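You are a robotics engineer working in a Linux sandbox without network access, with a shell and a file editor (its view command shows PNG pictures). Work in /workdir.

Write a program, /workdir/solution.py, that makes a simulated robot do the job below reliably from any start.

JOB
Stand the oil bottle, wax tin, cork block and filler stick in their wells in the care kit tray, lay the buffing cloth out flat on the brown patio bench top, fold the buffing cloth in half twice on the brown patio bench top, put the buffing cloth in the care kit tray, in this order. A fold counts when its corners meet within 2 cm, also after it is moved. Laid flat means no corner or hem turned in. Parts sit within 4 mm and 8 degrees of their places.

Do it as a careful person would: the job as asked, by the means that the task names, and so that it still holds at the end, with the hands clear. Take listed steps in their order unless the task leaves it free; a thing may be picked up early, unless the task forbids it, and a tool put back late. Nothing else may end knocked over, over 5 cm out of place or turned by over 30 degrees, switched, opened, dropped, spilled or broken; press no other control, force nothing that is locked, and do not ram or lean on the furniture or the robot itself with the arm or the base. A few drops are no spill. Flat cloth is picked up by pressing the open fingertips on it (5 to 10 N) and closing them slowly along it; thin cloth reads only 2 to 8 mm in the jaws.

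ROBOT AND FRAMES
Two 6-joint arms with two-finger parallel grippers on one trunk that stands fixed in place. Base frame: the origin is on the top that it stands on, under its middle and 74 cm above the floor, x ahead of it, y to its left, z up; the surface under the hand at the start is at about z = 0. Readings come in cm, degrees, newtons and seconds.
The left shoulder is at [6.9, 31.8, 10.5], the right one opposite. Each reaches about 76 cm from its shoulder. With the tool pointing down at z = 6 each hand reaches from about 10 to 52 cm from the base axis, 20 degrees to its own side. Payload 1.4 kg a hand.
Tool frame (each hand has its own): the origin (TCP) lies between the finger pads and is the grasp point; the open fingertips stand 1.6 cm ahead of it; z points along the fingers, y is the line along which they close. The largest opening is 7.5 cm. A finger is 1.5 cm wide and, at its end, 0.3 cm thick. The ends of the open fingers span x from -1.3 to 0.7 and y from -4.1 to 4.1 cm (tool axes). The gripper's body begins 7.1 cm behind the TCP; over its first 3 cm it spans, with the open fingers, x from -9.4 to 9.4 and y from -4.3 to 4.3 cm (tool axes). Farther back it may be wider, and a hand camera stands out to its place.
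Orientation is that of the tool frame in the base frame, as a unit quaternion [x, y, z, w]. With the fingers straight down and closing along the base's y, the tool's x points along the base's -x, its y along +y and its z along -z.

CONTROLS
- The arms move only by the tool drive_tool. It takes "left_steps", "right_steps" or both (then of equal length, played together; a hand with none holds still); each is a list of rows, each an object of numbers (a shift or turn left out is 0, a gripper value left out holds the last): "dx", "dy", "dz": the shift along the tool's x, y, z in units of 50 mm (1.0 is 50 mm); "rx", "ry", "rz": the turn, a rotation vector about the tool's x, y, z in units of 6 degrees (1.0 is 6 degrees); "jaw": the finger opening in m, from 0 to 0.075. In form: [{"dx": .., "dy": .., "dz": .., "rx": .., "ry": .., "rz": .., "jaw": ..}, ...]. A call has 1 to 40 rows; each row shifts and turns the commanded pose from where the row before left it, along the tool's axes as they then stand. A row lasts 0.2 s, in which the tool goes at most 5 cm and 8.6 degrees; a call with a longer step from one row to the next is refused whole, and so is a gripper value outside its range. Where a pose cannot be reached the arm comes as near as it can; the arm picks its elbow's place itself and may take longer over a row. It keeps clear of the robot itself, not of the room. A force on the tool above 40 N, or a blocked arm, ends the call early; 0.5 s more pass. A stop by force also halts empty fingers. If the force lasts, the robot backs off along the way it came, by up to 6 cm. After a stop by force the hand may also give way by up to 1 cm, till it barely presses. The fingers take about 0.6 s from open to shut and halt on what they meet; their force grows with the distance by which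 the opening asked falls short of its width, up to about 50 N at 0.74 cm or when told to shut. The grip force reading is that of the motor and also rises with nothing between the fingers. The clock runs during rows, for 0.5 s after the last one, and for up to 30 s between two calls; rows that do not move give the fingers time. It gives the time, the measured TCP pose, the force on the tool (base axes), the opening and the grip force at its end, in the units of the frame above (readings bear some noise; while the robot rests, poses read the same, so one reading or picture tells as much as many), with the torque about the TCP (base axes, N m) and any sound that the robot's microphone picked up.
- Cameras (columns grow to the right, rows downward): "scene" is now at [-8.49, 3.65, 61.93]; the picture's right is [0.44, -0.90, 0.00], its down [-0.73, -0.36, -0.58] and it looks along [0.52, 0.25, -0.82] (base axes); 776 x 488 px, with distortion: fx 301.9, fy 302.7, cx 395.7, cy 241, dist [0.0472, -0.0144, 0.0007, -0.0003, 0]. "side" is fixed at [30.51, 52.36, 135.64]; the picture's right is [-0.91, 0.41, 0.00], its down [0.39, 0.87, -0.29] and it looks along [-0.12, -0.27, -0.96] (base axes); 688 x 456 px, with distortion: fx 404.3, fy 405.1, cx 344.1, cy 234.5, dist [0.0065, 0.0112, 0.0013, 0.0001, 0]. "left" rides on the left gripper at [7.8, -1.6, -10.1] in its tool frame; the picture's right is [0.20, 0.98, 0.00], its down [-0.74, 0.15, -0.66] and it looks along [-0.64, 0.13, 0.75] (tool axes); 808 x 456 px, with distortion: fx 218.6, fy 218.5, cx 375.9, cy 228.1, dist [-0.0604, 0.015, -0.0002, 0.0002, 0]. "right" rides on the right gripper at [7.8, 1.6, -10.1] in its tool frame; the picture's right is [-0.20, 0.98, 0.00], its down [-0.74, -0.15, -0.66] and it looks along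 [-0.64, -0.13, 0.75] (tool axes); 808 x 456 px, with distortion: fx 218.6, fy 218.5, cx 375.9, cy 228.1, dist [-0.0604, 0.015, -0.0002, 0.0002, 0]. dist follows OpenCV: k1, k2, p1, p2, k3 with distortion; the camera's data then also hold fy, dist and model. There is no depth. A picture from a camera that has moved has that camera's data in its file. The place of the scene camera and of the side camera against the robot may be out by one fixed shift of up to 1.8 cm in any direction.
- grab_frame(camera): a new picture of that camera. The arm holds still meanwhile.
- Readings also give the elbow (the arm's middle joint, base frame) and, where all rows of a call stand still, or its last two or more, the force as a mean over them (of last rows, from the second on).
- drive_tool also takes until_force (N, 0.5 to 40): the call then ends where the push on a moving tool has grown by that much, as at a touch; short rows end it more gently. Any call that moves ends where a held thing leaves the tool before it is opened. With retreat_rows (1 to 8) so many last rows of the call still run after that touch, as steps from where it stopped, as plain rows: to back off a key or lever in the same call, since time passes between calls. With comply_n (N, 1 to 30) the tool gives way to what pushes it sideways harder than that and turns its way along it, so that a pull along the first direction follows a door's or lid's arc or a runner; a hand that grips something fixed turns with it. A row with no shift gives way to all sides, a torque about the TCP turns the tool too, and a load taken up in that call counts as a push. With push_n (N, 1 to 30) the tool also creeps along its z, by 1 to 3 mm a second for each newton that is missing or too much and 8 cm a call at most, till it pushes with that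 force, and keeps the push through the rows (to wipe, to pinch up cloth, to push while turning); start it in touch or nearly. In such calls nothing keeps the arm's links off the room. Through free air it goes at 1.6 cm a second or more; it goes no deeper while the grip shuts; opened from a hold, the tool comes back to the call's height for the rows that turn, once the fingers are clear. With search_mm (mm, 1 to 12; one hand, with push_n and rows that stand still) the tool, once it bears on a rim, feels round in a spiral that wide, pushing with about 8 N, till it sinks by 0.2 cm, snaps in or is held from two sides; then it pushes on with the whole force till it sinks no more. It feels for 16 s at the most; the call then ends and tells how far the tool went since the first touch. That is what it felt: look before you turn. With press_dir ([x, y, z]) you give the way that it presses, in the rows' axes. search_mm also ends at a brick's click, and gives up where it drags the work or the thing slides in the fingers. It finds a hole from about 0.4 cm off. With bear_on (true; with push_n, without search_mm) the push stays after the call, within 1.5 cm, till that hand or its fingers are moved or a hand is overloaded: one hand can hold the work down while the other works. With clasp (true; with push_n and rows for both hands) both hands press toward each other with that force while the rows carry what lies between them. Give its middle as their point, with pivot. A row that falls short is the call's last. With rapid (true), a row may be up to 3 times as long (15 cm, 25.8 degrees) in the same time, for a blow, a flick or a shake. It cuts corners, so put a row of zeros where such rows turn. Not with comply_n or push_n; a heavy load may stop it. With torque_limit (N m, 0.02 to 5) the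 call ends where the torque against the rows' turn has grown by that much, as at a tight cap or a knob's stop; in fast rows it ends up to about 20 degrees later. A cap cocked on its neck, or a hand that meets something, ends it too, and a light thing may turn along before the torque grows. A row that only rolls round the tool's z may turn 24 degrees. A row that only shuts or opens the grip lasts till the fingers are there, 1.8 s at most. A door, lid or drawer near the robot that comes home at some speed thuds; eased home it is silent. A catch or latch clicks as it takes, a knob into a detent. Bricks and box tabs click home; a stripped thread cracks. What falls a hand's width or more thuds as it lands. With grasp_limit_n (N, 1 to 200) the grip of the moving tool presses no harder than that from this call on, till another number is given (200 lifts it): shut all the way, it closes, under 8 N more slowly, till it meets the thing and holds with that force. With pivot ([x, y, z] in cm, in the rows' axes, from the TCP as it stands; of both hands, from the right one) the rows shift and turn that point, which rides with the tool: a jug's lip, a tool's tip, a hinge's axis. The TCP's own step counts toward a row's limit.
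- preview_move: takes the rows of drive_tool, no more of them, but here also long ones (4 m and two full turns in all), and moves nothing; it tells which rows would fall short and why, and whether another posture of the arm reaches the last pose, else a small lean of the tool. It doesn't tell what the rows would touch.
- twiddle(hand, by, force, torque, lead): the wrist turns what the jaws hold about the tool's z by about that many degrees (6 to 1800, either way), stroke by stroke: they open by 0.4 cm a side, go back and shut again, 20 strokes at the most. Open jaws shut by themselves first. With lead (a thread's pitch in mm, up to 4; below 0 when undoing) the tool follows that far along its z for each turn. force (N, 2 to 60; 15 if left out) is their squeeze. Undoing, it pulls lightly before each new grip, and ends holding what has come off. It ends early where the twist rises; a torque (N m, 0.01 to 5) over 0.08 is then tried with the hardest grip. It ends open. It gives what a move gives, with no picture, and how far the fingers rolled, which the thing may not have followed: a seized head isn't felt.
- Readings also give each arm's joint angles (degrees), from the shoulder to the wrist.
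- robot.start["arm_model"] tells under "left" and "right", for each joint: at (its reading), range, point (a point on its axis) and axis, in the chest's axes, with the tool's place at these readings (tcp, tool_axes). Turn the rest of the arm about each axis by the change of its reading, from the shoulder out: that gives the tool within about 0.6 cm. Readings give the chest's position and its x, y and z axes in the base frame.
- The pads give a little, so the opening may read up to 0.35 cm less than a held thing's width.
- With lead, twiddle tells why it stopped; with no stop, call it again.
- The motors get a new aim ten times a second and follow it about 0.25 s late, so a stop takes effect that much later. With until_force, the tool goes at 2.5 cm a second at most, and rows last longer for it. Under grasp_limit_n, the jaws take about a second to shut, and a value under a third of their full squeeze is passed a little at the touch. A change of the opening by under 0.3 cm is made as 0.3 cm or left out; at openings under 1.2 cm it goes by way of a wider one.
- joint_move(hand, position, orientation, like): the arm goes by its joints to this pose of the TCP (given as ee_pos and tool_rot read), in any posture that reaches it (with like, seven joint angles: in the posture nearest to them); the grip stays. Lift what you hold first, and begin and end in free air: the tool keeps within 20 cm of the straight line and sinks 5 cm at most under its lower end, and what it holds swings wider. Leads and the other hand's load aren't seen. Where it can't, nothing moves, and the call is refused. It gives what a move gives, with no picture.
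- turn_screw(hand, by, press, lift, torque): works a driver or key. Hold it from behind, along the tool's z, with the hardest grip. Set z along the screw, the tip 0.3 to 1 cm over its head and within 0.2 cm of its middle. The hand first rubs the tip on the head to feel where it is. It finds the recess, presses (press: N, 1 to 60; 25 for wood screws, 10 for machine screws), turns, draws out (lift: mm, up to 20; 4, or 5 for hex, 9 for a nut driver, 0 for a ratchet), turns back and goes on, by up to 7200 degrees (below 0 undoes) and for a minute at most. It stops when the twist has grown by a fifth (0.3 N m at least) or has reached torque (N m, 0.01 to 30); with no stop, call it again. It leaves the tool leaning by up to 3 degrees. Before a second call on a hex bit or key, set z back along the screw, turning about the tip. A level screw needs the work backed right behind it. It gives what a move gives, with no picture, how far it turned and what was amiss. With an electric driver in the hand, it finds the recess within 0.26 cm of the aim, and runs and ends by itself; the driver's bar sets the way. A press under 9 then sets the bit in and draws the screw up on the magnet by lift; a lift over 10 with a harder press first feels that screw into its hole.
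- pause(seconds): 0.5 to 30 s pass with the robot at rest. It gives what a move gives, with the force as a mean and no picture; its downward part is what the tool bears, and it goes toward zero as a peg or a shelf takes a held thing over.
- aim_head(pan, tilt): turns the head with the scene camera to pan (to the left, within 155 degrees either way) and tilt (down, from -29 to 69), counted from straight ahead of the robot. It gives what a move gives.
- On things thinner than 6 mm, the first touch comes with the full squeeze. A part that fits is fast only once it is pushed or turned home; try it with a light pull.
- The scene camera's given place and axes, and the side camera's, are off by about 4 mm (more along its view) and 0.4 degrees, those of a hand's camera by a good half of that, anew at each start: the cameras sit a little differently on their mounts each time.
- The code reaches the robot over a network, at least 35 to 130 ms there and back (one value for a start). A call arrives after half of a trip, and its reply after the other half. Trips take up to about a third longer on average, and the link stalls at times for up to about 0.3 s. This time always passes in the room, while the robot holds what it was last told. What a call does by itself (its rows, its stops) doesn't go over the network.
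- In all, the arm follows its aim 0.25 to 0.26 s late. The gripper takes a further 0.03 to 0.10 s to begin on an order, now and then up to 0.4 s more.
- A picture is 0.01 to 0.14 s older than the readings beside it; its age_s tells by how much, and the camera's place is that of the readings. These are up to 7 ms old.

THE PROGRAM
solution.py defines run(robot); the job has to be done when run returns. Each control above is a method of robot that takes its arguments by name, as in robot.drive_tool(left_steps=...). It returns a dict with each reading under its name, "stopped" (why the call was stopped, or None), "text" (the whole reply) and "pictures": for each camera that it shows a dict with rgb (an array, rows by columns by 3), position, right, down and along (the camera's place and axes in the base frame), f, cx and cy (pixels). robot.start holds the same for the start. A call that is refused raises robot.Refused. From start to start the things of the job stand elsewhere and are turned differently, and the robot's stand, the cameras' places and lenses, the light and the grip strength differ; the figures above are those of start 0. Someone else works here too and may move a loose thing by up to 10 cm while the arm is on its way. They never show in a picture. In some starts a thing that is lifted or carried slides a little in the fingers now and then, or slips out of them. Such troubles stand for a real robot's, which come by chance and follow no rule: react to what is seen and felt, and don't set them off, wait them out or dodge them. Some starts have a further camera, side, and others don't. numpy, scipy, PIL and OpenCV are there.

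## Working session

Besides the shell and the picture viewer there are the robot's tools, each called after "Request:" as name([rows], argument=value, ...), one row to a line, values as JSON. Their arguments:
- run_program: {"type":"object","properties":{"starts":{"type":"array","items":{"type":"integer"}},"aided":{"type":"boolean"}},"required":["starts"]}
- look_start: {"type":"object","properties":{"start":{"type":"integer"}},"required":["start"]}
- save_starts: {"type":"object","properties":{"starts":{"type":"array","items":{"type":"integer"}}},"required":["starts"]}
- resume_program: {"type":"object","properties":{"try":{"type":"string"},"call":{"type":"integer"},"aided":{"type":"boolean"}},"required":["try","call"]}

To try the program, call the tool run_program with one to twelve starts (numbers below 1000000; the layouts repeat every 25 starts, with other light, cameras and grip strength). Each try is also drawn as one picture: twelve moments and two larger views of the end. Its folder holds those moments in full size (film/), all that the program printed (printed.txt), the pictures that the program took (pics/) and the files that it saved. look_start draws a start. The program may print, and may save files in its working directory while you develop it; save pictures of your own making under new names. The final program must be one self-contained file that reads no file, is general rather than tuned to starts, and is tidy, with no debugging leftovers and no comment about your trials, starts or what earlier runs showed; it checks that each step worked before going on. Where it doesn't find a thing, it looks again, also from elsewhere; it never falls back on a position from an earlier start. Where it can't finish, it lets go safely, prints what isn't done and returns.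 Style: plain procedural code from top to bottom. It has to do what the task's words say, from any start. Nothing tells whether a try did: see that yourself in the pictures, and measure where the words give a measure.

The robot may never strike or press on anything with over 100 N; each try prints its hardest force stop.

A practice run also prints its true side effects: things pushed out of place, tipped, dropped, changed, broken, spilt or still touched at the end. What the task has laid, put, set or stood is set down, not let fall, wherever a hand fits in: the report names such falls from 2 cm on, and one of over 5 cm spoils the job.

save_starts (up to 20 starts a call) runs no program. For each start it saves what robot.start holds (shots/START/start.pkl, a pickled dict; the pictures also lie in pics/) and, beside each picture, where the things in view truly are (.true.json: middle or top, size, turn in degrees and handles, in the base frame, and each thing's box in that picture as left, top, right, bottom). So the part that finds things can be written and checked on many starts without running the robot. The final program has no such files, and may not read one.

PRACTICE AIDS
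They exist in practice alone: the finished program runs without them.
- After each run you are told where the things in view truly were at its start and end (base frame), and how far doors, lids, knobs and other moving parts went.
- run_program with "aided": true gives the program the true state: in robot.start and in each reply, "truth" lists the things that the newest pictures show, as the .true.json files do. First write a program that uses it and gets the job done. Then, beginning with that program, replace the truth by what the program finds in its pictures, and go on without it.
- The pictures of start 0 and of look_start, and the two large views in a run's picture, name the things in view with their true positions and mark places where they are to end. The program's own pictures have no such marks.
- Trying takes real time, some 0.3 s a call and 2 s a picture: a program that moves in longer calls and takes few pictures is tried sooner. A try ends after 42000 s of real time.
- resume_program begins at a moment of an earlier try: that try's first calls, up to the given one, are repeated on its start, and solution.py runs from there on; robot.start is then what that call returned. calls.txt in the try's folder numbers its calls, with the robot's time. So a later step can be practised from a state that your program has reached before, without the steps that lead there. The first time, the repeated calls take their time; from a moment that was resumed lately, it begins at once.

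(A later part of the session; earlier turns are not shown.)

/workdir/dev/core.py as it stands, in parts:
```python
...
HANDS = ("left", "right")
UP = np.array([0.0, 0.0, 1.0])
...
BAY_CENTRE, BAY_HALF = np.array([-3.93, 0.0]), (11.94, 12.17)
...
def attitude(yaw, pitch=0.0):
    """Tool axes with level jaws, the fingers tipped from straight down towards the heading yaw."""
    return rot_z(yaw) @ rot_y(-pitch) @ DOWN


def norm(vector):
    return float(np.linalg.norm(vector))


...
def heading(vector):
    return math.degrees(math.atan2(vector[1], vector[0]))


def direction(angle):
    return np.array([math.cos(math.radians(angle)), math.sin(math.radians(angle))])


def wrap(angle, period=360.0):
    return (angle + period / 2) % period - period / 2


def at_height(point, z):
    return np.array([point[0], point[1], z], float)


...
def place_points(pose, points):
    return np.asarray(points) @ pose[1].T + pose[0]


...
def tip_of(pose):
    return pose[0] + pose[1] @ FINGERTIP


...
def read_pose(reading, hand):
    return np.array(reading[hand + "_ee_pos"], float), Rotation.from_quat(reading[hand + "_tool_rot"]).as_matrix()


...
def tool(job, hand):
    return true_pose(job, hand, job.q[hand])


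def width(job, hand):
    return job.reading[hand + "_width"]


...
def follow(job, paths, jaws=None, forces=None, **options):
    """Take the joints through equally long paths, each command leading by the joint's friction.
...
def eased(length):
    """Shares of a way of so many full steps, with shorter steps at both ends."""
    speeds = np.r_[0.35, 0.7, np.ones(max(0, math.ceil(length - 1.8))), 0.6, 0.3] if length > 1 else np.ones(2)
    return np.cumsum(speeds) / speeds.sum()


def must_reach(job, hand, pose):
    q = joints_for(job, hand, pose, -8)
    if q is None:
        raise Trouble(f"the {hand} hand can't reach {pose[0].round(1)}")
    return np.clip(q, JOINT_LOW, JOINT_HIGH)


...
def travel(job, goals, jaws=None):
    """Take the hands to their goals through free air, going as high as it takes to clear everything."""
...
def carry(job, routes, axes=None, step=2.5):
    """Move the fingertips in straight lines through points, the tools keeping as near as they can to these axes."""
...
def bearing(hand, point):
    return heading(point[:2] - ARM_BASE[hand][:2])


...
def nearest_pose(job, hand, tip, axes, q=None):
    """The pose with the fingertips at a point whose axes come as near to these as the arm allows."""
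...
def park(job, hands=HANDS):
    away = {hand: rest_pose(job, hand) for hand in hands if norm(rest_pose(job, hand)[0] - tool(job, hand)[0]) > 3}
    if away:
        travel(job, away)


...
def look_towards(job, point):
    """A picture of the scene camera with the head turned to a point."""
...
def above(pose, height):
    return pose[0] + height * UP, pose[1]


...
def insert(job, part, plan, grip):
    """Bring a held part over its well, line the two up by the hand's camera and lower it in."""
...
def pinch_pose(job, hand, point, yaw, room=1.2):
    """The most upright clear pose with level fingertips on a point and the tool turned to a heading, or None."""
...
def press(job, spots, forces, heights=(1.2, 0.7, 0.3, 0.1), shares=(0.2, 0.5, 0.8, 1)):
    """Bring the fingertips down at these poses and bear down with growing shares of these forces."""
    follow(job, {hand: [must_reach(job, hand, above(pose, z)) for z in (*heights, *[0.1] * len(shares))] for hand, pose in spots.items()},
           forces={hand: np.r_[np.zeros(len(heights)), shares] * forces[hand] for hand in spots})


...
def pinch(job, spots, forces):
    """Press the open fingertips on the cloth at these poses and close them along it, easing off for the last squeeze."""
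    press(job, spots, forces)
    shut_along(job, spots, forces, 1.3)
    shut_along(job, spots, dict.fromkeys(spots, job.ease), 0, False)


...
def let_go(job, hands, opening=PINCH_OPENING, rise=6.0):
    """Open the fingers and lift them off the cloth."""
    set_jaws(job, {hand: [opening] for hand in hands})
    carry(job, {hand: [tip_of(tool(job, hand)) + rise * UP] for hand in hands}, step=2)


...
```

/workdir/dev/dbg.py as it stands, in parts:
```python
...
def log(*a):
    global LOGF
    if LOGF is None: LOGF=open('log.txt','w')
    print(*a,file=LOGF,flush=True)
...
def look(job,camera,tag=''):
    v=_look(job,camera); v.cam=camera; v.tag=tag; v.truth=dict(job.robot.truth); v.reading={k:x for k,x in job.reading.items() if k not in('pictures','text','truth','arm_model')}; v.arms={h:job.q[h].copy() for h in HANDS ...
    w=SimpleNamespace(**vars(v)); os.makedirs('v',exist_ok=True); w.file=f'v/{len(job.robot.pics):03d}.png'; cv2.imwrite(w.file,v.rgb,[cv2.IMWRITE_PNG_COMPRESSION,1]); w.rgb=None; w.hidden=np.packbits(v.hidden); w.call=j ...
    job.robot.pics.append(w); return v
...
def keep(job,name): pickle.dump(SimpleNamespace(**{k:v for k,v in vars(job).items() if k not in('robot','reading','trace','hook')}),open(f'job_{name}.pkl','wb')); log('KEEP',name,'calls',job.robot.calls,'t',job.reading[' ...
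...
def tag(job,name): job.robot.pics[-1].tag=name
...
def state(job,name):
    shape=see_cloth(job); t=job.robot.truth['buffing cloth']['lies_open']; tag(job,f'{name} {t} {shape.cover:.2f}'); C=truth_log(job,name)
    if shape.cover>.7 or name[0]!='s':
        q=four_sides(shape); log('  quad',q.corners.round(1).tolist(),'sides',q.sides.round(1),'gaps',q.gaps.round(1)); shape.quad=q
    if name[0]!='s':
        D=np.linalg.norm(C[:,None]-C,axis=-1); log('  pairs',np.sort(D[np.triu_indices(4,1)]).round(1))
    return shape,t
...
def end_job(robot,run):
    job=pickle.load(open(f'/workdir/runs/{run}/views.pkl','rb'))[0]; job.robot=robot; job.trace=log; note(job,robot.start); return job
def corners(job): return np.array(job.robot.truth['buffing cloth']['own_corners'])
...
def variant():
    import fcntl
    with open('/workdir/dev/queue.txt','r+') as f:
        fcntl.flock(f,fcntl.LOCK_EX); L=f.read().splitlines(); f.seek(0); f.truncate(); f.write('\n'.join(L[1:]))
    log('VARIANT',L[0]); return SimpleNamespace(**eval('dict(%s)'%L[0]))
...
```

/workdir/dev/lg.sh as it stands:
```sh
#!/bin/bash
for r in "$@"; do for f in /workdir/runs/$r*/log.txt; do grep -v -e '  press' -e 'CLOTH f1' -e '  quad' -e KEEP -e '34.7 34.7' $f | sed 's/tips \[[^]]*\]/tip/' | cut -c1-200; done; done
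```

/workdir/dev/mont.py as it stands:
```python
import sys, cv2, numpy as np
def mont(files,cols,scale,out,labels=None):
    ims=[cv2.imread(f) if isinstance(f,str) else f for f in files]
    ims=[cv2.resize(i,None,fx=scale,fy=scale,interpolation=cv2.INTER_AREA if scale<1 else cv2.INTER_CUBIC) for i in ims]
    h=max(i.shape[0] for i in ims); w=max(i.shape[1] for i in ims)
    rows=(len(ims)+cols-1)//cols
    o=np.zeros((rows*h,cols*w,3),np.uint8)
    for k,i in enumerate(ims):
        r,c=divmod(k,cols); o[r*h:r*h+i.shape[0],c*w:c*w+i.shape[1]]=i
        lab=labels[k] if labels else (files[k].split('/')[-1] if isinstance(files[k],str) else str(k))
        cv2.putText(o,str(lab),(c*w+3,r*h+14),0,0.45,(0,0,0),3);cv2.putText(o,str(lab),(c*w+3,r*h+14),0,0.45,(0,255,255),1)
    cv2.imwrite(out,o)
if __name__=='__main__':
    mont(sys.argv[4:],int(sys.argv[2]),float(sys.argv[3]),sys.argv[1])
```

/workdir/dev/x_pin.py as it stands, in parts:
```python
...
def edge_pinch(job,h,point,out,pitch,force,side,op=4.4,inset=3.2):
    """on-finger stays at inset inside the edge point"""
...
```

```bash
cd /workdir; bash dev/lg.sh 111 112 113
```

```text
VARIANT pl=-8,force=(10,12),ci=1.1
  pairs [ 0.8  1.3 34.7 34.8 35.  35.1]
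  pinch left [ 32.9 -15.7] yaw -62 tilt 30 off [ 0.  -0.   0.2] w 0.26
STOPPED drive_tool stopped in row 8 (left hand): the held thing left the tool; the commanded pose is now the measured one
  pinch left [ 32.9 -15.7] yaw -62 tilt 30 off [-0.4 -0.1  0.2] w 0.29
  pinch left [ 32.9 -15.7] yaw -62 tilt 30 off [-0.1  0.2  0.2] w 0.46
  apart 12.032118079412184 13.775698961241996
shut       [ 1.9 -1.7 -0.1] [33.7 -2.5 -0.1] [33.6 -3.2  0.6] c0 [-17.7   2.3   0.1] d [15.8 17.8 16.1 15.9] MAX 33.8 apart 12.5 w [0.43, 0.2] 
hang       [  4.5 -15.3   1.3] [ 7.  -8.2  0. ] [  7.4 -17.4   2.2] c0 [ -5.4  15.4 -17. ] d [15.8 23.6 18.6 15.1] MAX 19.0 apart 12.8 w [0.43, 0.2] 
shallow    [ -0.2 -13.5   0. ] [ 8.2 -4.8  0. ] [  2.8 -14.    0.3] c0 [10.2 12.1 -5.3] d [11.4 16.7 20.5 14.1] MAX 14.3 apart 12.6 w [0.43, 0.2] 
VARIANT pl=-5,force=(10,9),ci=1.1,oi=1.7
  pairs [ 0.8  1.3 34.7 34.8 35.  35.1]
  pinch left [ 32.9 -15.7] yaw -63 tilt 30 off [-0.  -0.   0.1] w 0.43
  apart 12.335910143944611 14.07937109946112
shut       [ 0.2 -0.5  0. ] [32.2  0.4 -0.1] [32.1 -0.5  0.8] c0 [-15.8  -0.6   0.1] d [15.7 15.9 16.3 16.3] MAX 32.2 apart 12.5 w [0.38, 0.41] 
hang       [-0.  -0.2  0.3] [0.6 0.6 0.2] [ 1.4 -0.8  1. ] c0 [  0.6  -2.  -15.7] d [15.6 15.9 15.6 15.1] MAX 1.9 apart 13.0 w [0.38, 0.41] 
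shallow    [-1.4 -0.6  0. ] [0.3 0.3 0. ] [-0.  -0.7  1.1] c0 [13.  -1.5 -5.4] d [12.9 14.1 14.4 13.8] MAX 2.0 apart 12.7 w [0.38, 0.41] 
VARIANT pl=-4,force=(10,14),ci=1.3,op=5
  pairs [ 0.8  1.3 34.7 34.8 35.  35.1]
  pinch left [ 33.  -15.9] yaw -62 tilt 30 off [0.2 0.  0.2] w 0.23
  pinch left [ 33.  -15.9] yaw -62 tilt 30 off [0.  0.  0.2] w 0.26
STOPPED drive_tool stopped in row 8 (left hand): the held thing left the tool; the commanded pose is now the measured one
  pinch left [ 33.  -15.9] yaw -62 tilt 30 off [-0.2 -0.   0.2] w 0.43
  apart 11.832254527071793 13.575698948587213
shut       [ 1.1 -0.7  0. ] [31.8  0.5 -0.1] [31.1  0.1  0.7] c0 [-16.4  -0.1   0.3] d [15.3 16.4 15.4 14.7] MAX 31.8 apart 12.3 w [0.26, 0.41] 
hang       [ 0.4 -0.7  1.5] [2.1 0.  2.3] [ 3.4 -1.6  3.9] c0 [ -0.8  -0.7 -16.9] d [15.5 17.  14.7 13.5] MAX 5.5 apart 12.5 w [0.23, 0.35] 
shallow    [-2.4 -0.8  0. ] [-1.8  0.1  0.3] [-2.7 -1.2  1.2] c0 [13.2 -0.8 -5.4] d [12.3 14.3 12.5 11.5] MAX 3.2 apart 12.4 w [0.23, 0.32] 
```

View /workdir/runs/112_start108/film.png

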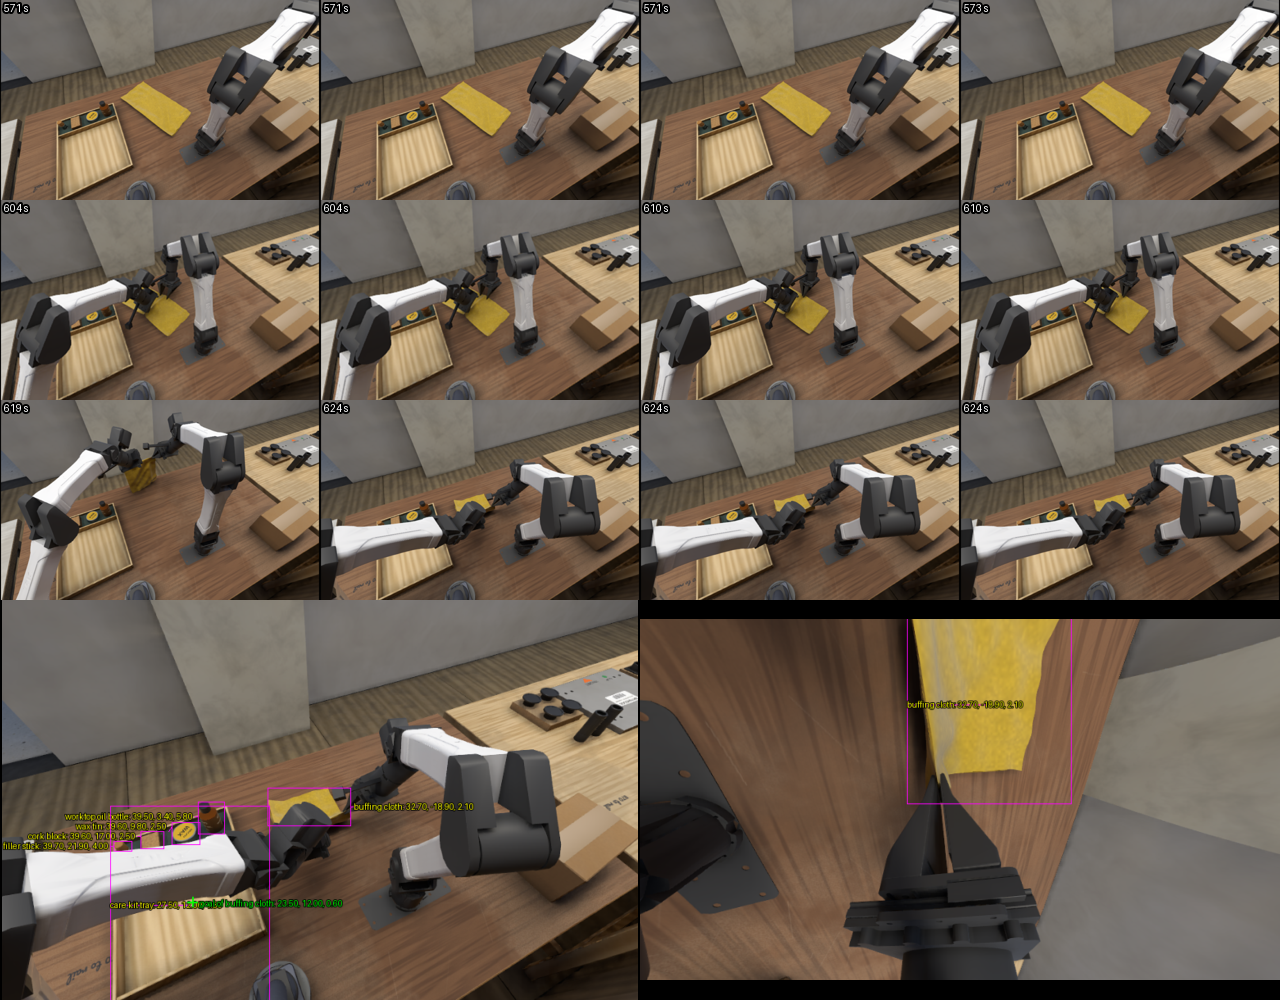

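```bash
cd /workdir; tail -4 runs/112_start108/calls.txt | cut -c1-200; cat dev/x_pin.py | head -40; cat dev/raw.py dev/show.py; grep -n "def above\|def ground_level" -A8 dev/src/*.py | head -50
```

```text
305 619.1 s pause
306 619.2 s grab_frame
307 623.5 s drive_tool
308 623.6 s grab_frame
import sys; sys.path.insert(0,'/workdir/dev')
from dbg import *
from x_f2 import strip_frame
def fast_pinch(job,spots,forces,limit):
    press(job,spots,forces)
    try: set_jaws(job,{h:[0,0,0] for h in spots},grasp_limit_n=limit)
    except Trouble: set_jaws(job,{h:[0,0,0] for h in spots},grasp_limit_n=200)
    log('  fast w',[width(job,h) for h in spots])
def edge_pinch(job,h,point,out,pitch,force,side,op=4.4,inset=3.2):
    """on-finger stays at inset inside the edge point"""
    yaw=heading(out)+side*90; A=attitude(yaw,pitch); mid=lambda w:tip_pose(at_height(point-(inset-w/2)*out,0),A)
    travel(job,{h:above(mid(op),3)},{h:op}); come_to(job,{h:above(mid(op),1.6)}); press(job,{h:mid(op)},{h:force})
    for _ in range(6):
        try:
            ws=np.linspace(width(job,h),1.3,2+int((width(job,h)-1.3)/.45))[1:]
            follow(job,{h:[must_reach(job,h,above(mid(w),.1)) for w in ws]},{h:ws},{h:[force]*len(ws)}); break
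        except Trouble: pass
    shut_along(job,{h:mid(0.6)},{h:5},0,False); log('  edge w',width(job,h)); return mid(.6)
DEF=dict(mode='slow',f=10,pre=3.5,oi=2.,du=0,tilt=(30,-12),op=4.4,limit=200,lf=8,side=1,inset=3.2)
@guarded
def run(robot,box):
    V=SimpleNamespace(**{**DEF,**vars(variant())}); job,shape=half108(robot,box,'089_start108')
    job.hook=lambda n:(look(job,'right','r'+n))
    C,O=strip_frame(shape); out=unit(O-C); yaw=heading(out); al=direction(yaw+90)
    P={'left':C+1.4*out+V.du*al,'right':O-V.oi*out+V.du*al}; T=dict(zip(HANDS,V.tilt)); err={'left':np.array([0,1.4,0]),'right':np.array([1.2,.45,0])}
    spots={h:tip_pose(at_height(P[h],0)-err[h],attitude(yaw,T[h])) for h in HANDS}
    hands=HANDS if V.pre is not None else ['right']
    travel(job,{h:above(spots[h],4) for h in hands if h=='left' or V.mode!='edge'},dict(left=4.4,right=V.op))
    if V.pre is not None:
        job.ease=4; come_to(job,{'left':above(spots['left'],1.6)}); pinch(job,{'left':spots['left']},{'left':V.lf}); come_to(job,{'left':above(spots['left'],V.pre)})
    R={'right':spots['right']}; job.ease=max(4,.35*V.f)
    if V.mode=='edge': spots['right']=edge_pinch(job,'right',O+V.du*al-err['right'][:2],out,0,V.f,V.side,V.op,V.inset)
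    else:
        come_to(job,{'right':above(spots['right'],1.6)}); job.hook('pre')
        if V.mode=='slow': pinch(job,R,{'right':V.f})
        else: fast_pinch(job,R,{'right':V.f},V.limit)
    w=width(job,'right'); job.hook('shut')
    core.keeps_apart=lambda *a:True
    glide(job,{h:[above(spots[h],7)] for h in hands},2); job.hook('tent'); Cn=corners(job); d=[norm(c-tip_of(tool(job,'right'))) for c in Cn]
    log('RESULT w',w,width(job,'right'),'d',np.round(d,1),'gap',round(d[0]-d[1]+d[3]-d[2],1))
"""raw.py run tags cols scale [crop x0,y0,x1,y1]: the logged pictures as they are, true corners marked"""
from show import *
ims=[];lab=[]; tags=sys.argv[2].split(','); crop=eval(sys.argv[5]) if len(sys.argv)>5 else None
for d in sorted(sum([glob.glob(f'/workdir/runs/{r}*') for r in sys.argv[1].split(',')],[])):
    run=d.split('/')[-1]; job,V=load(run,lambda v:v.tag)
    for v in V:
        if v.tag and any(v.tag.startswith(t) for t in tags):
            im=v.rgb[:,:,::-1].copy(); t=v.truth.get('buffing cloth')
            for k,p in enumerate(t['own_corners']):
                c=tuple(int(x) for x in project(v,np.array(p,float))); cv2.circle(im,c,1,(0,0,255),-1); cv2.putText(im,str(k),(c[0]+5,c[1]),0,.35,(255,0,0),1)
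            if crop: im=im[crop[1]:crop[3],crop[0]:crop[2]]
            else: im=cv2.resize(im,(776,460))
            ims.append(im); lab.append(run[9:]+' '+v.tag)
mont(ims,int(sys.argv[3]),float(sys.argv[4]),'/workdir/dev/m1.png',lab)
"""show.py run[,run] [tagfilter] : top views of the logged scene/side pictures"""
import sys; sys.path.insert(0,'/workdir/dev')
from dbg import *
from mont import mont
import glob
def top(v,xs=(5,65),ys=(-58,12),cell=.22,z=0.2):
    G=grid_points(xs,ys,cell,z)[::-1,::-1]; im=sample(v.rgb.astype(np.float32),project(v,G)).astype(np.uint8)[:,:,::-1].copy()
    t=v.truth.get('buffing cloth')
    if t:
        for k,p in enumerate(t['own_corners']):
            p=on_plane(v,project(v,np.array(p,float)),z); c=(int((G[0,0,1]-p[1])/cell),int((G[0,0,0]-p[0])/cell)); cv2.circle(im,c,2,(0,0,255),-1); cv2.putText(im,str(k),(c[0]+3,c[1]),0,.4,(255,0,0),1)
    for h,p in getattr(v,'spots',{}).items():
        a,b=[tip_of(p)+s*2*p[1][:,1] for s in (1,-1)]; cv2.line(im,*[(int((G[0,0,1]-q[1])/cell),int((G[0,0,0]-q[0])/cell)) for q in (a,b)],(0,160,0) if h=='left' else (255,0,255),2)
    return im
if __name__=='__main__':
    ims=[];lab=[]; tags=sys.argv[2].split(',') if len(sys.argv)>2 else None
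    for d in sorted(sum([glob.glob(f'/workdir/runs/{r}*') for r in sys.argv[1].split(',')],[])):
        run=d.split('/')[-1]; job,V=load(run,lambda v:v.tag)
        for v in V:
            if v.tag and (not tags or any(v.tag.startswith(t) for t in tags)):
                if v.cam=='side': v.pose=v.given[0]+job.scene_error[:3],v.given[1]
                ims.append(top(v) if v.cam not in HANDS else cv2.resize(v.rgb[20:340,170:580,::-1],(319,273))); lab.append(run[9:]+' '+v.tag)
    mont(ims,int(sys.argv[3]) if len(sys.argv)>3 else min(5,len(ims)),float(sys.argv[4]) if len(sys.argv)>4 else 1,'/workdir/dev/m1.png',lab)
dev/src/60_part_sight.py:62:def ground_level(job, points):
dev/src/60_part_sight.py-63-    """The height of what lies under points: the bench, the tray's floor, its rack or its walls."""
dev/src/60_part_sight.py-64-    local = place_points(invert(job.tray), points)
dev/src/60_part_sight.py-65-    return np.select([inside(BAY_HALF, BAY_CENTRE, local), inside(RACK_HALF, RACK_CENTRE, local), inside(TRAY_HALF, (0, 0), local)],
dev/src/60_part_sight.py-66-                     [TRAY_FLOOR, RACK_TOP, TRAY_HEIGHT], 0.0)
dev/src/60_part_sight.py-67-
dev/src/60_part_sight.py-68-
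dev/src/60_part_sight.py-69-def in_sight(job, view, points):
dev/src/60_part_sight.py-70-    """Which points show in a picture, hidden neither by the hand nor by the tray."""
--
dev/src/62_parts.py:13:def above(pose, height):
dev/src/62_parts.py-14-    return pose[0] + height * UP, pose[1]
dev/src/62_parts.py-15-
dev/src/62_parts.py-16-
dev/src/62_parts.py-17-def backed_off(pose, distance):
dev/src/62_parts.py-18-    return pose[0] - distance * pose[1][:, 2], pose[1]
dev/src/62_parts.py-19-
dev/src/62_parts.py-20-
dev/src/62_parts.py-21-def grip_pose(part, place, spin, pitch):
```

```bash
cd /workdir
cat > dev/x_st.py <<'E'
import sys; sys.path.insert(0,'/workdir/dev')
from dbg import *
from x_pin import edge_pinch
def rep(job,tag,cam='scene'):
    look(job,cam,tag); C=corners(job); D=np.linalg.norm(C[:,None]-C,axis=-1)
    log(tag.ljust(8),'c0',C[0],*[(C[j]-C[0]).round(1) for j in (1,3,2)],'MAX',round(D.max(),1),'w',[width(job,h) for h in HANDS],'' if 'buffing cloth' in job.robot.seen else 'STALE')
def twist(job,h,src,dst,turn,force,op):
    mid=(src+dst)/2; y0=bearing(h,mid)-turn/2; n=int(max(norm(dst-src)/1.5,abs(turn)/6))+1
    pose=lambda s,z=.1:nearest_pose(job,h,at_height(src+s*(dst-src),z),attitude(y0+s*turn))
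    travel(job,{h:pose(0,4)},{h:op}); press(job,{h:pose(0)},{h:force})
    follow(job,{h:[must_reach(job,h,pose(s)) for s in eased(n)]},forces={h:[force]*len(eased(n))})
    carry(job,{h:[tip_of(tool(job,h))+6*UP]},step=2)
DEF=dict(tf=6,top=7.5,pf=7,inset=3.2,op=4.4,z=7,end=8.5,step=2,edge=1)
@guarded
def run(robot,box):
    V=SimpleNamespace(**{**DEF,**vars(variant())}); job=end_job(robot,'112_start108'); box.append(job); job.hook=lambda n:None; job.ease=4
    job.command={h:read_pose(robot.start,h) for h in HANDS}; K=core.keeps_apart; core.keeps_apart=lambda *a:True
    let_go(job,HANDS); 
    carry(job,{'left':[tip_of(tool(job,'left'))+(0,6,4)],'right':[tip_of(tool(job,'right'))+(3,-4,4)]}); core.keeps_apart=K
    shape,_=state(job,'f2'); rep(job,'rel'); Q=shape.quad.corners; bay=place_points(job.tray,at_height(BAY_CENTRE,0))[:2]
    keep(job,'quarter')
    twist(job,'right',Q.mean(0),np.array([bay[0],bay[1]-12.8-4-8.5]),wrap(90-heading(Q[1]+Q[2]-Q[0]-Q[3])),V.tf,V.top)
    shape,_=state(job,'f3'); rep(job,'turned'); Q=shape.quad.corners; keep(job,'turned')
    M=(Q[0]+Q[1])/2; out=direction(heading(Q[0]-Q[1])+90)
    if V.edge: pose=edge_pinch(job,'left',M,out,0,V.pf,-1,V.op,V.inset)
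    else:
        pose=pinch_pose(job,'left',M-V.inset*out,heading(out)-90); travel(job,{'left':above(pose,4)},{'left':V.op}); pinch(job,{'left':pose},{'left':V.pf})
    rep(job,'shut'); P=tip_of(pose); wall=bay[1]-12.8
    carry(job,{'left':[P+(0,1,3),np.array([bay[0],wall-1,V.z]),np.array([bay[0],wall+8,V.z])]},{'left':attitude(0)},V.step); rep(job,'half')
    carry(job,{'left':[np.array([bay[0],bay[1]+V.end-3,V.z]),np.array([bay[0],bay[1]+V.end,3])]},{'left':attitude(0)},V.step); rep(job,'in')
    let_go(job,['left'],3.5); park(job); look_towards(job,bay); rep(job,'end')
E
cp dev/x_st.py solution.py; echo "tf=6" > dev/queue.txt
```

```text
(no output)
```

Request:
resume_program(try="112_start108", call=308, aided=true)

```text
start 108: the program ran to its end; ended at 686 s after 32 calls; force stops 0; side effects: none; picture: runs/114_start108/film.png
truly, at the start (base frame, cm): worktop oil bottle middle [42.6, 29.3, 5.2], turned 31.0 degrees; wax tin middle [42.1, -13.8, 1.9], turned 126.0 degrees; cork block middle [50.9, 5.6, 1.9], turned 99.0 degrees; filler stick middle [49.2, 17.9, 3.4], turned 178.0 degrees; buffing cloth middle [1.6, 58.6, 2.2], its own corners [[14.3, 62.4, 0.4], [2.4, 64.9, 0.1], [-9.1, 63.7, 0.1], [-3.6, 49.6, 0.1]], 21% lying open; brown patio bench top top [22.0, -20.0, 0.0], turned -90.0 degrees; care kit tray top [23.6, 12.0, 0.6], turned -90.0 degrees; care kit tray middle [27.5, 12.0, 1.8], turned 90.0 degrees
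truly, at the end (base frame, cm): worktop oil bottle middle [39.5, 3.4, 5.8], turned -77.0 degrees; wax tin middle [39.6, 9.8, 2.5], turned 128.0 degrees; cork block middle [39.6, 17.0, 2.5], turned -90.0 degrees; filler stick middle [39.7, 21.9, 4.0], turned -169.0 degrees; buffing cloth middle [23.8, 13.5, 1.1], its own corners [[16.5, 4.4, 0.8], [16.0, 4.6, 0.7], [15.5, 4.5, 1.4], [16.9, 4.4, 1.0]], 26% lying open; brown patio bench top top [22.0, -20.0, 0.0], turned -90.0 degrees; care kit tray top [23.5, 12.0, 0.6], turned -90.0 degrees; care kit carton middle [-0.5, -66.0, 5.5], turned 96.0 degrees
```

```bash
cd /workdir; cat runs/114*/log.txt | cut -c1-220; cd dev; python3 raw.py 114 rel,turned,shut,half,in,end 3 1 "(130,60,560,400)"
```

```text
VARIANT tf=6
CLOTH f2  [[40.3, -27.1, 0.1], [39.0, -27.8, 0.1], [40.3, -27.8, 1.2], [40.6, -26.8, 0.1]] 0.26 t 634.8 calls 5
  quad [[42.79999923706055, -10.100000381469727], [24.700000762939453, -9.5], [23.5, -27.0], [41.79999923706055, -27.600000381469727]] sides [18.1 17.6 18.3 17.5] gaps [0.8 0.9 0.4 0.3]
  pairs [0.4 1.3 1.5 1.5 1.7 1.9]
rel      c0 [ 40.3 -27.1   0.1] [-1.3 -0.7  0. ] [0.3 0.3 0. ] [ 0.  -0.7  1.1] MAX 1.9 w [3.97, 4.0] 
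KEEP quarter calls 6 t 634.8
  press {'right': 6} (array([-0.3, -0.1, -0. ]), [2.9, -0.1, 10.3])
CLOTH f3  [[19.0, -22.9, 0.1], [17.9, -21.8, 0.1], [18.3, -22.9, 1.1], [19.4, -23.1, 0.1]] 0.26 t 653.6 calls 12
  quad [[32.599998474121094, -2.4000000953674316], [14.699999809265137, -6.300000190734863], [19.0, -23.600000381469727], [37.099998474121094, -19.299999237060547]] sides [18.4 17.8 18.7 17.5] gaps [0.5 0.2 1.  0.2]
  pairs [0.4 1.2 1.5 1.5 1.6 2. ]
turned   c0 [ 19.  -22.9   0.1] [-1.1  1.1  0. ] [ 0.4 -0.2  0. ] [-0.7  0.   1. ] MAX 2.0 w [3.97, 7.51] 
KEEP turned calls 13 t 653.6
  press {'left': 7} (array([ 0.,  0., -0.]), [0.0, 0.6, 9.0])
STOPPED drive_tool stopped in row 2 (left hand): the held thing left the tool; the commanded pose is now the measured one
  press {'left': 5} (array([-0.2,  0.9,  0. ]), [1.3, 1.3, 9.9])
  edge w 0.35
shut     c0 [ 18.6 -22.4   0.1] [-1.1  1.1  0. ] [ 0.4 -0.2  0. ] [-0.7  0.   1. ] MAX 2.0 w [0.35, 7.51] 
half     c0 [16.1 -7.6  0.1] [-0.6  0.9  0. ] [ 0.3 -0.2  0. ] [-0.8 -0.2  0.5] MAX 1.4 w [0.35, 7.51] 
in       c0 [16.5  4.4  0.8] [-0.5  0.2 -0.1] [0.4 0.  0.2] [-1.   0.1  0.5] MAX 1.4 w [0.35, 7.51] 
end      c0 [16.5  4.4  0.8] [-0.5  0.2 -0.1] [0.4 0.  0.2] [-1.   0.1  0.6] MAX 1.5 w [3.54, 7.51] 
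```

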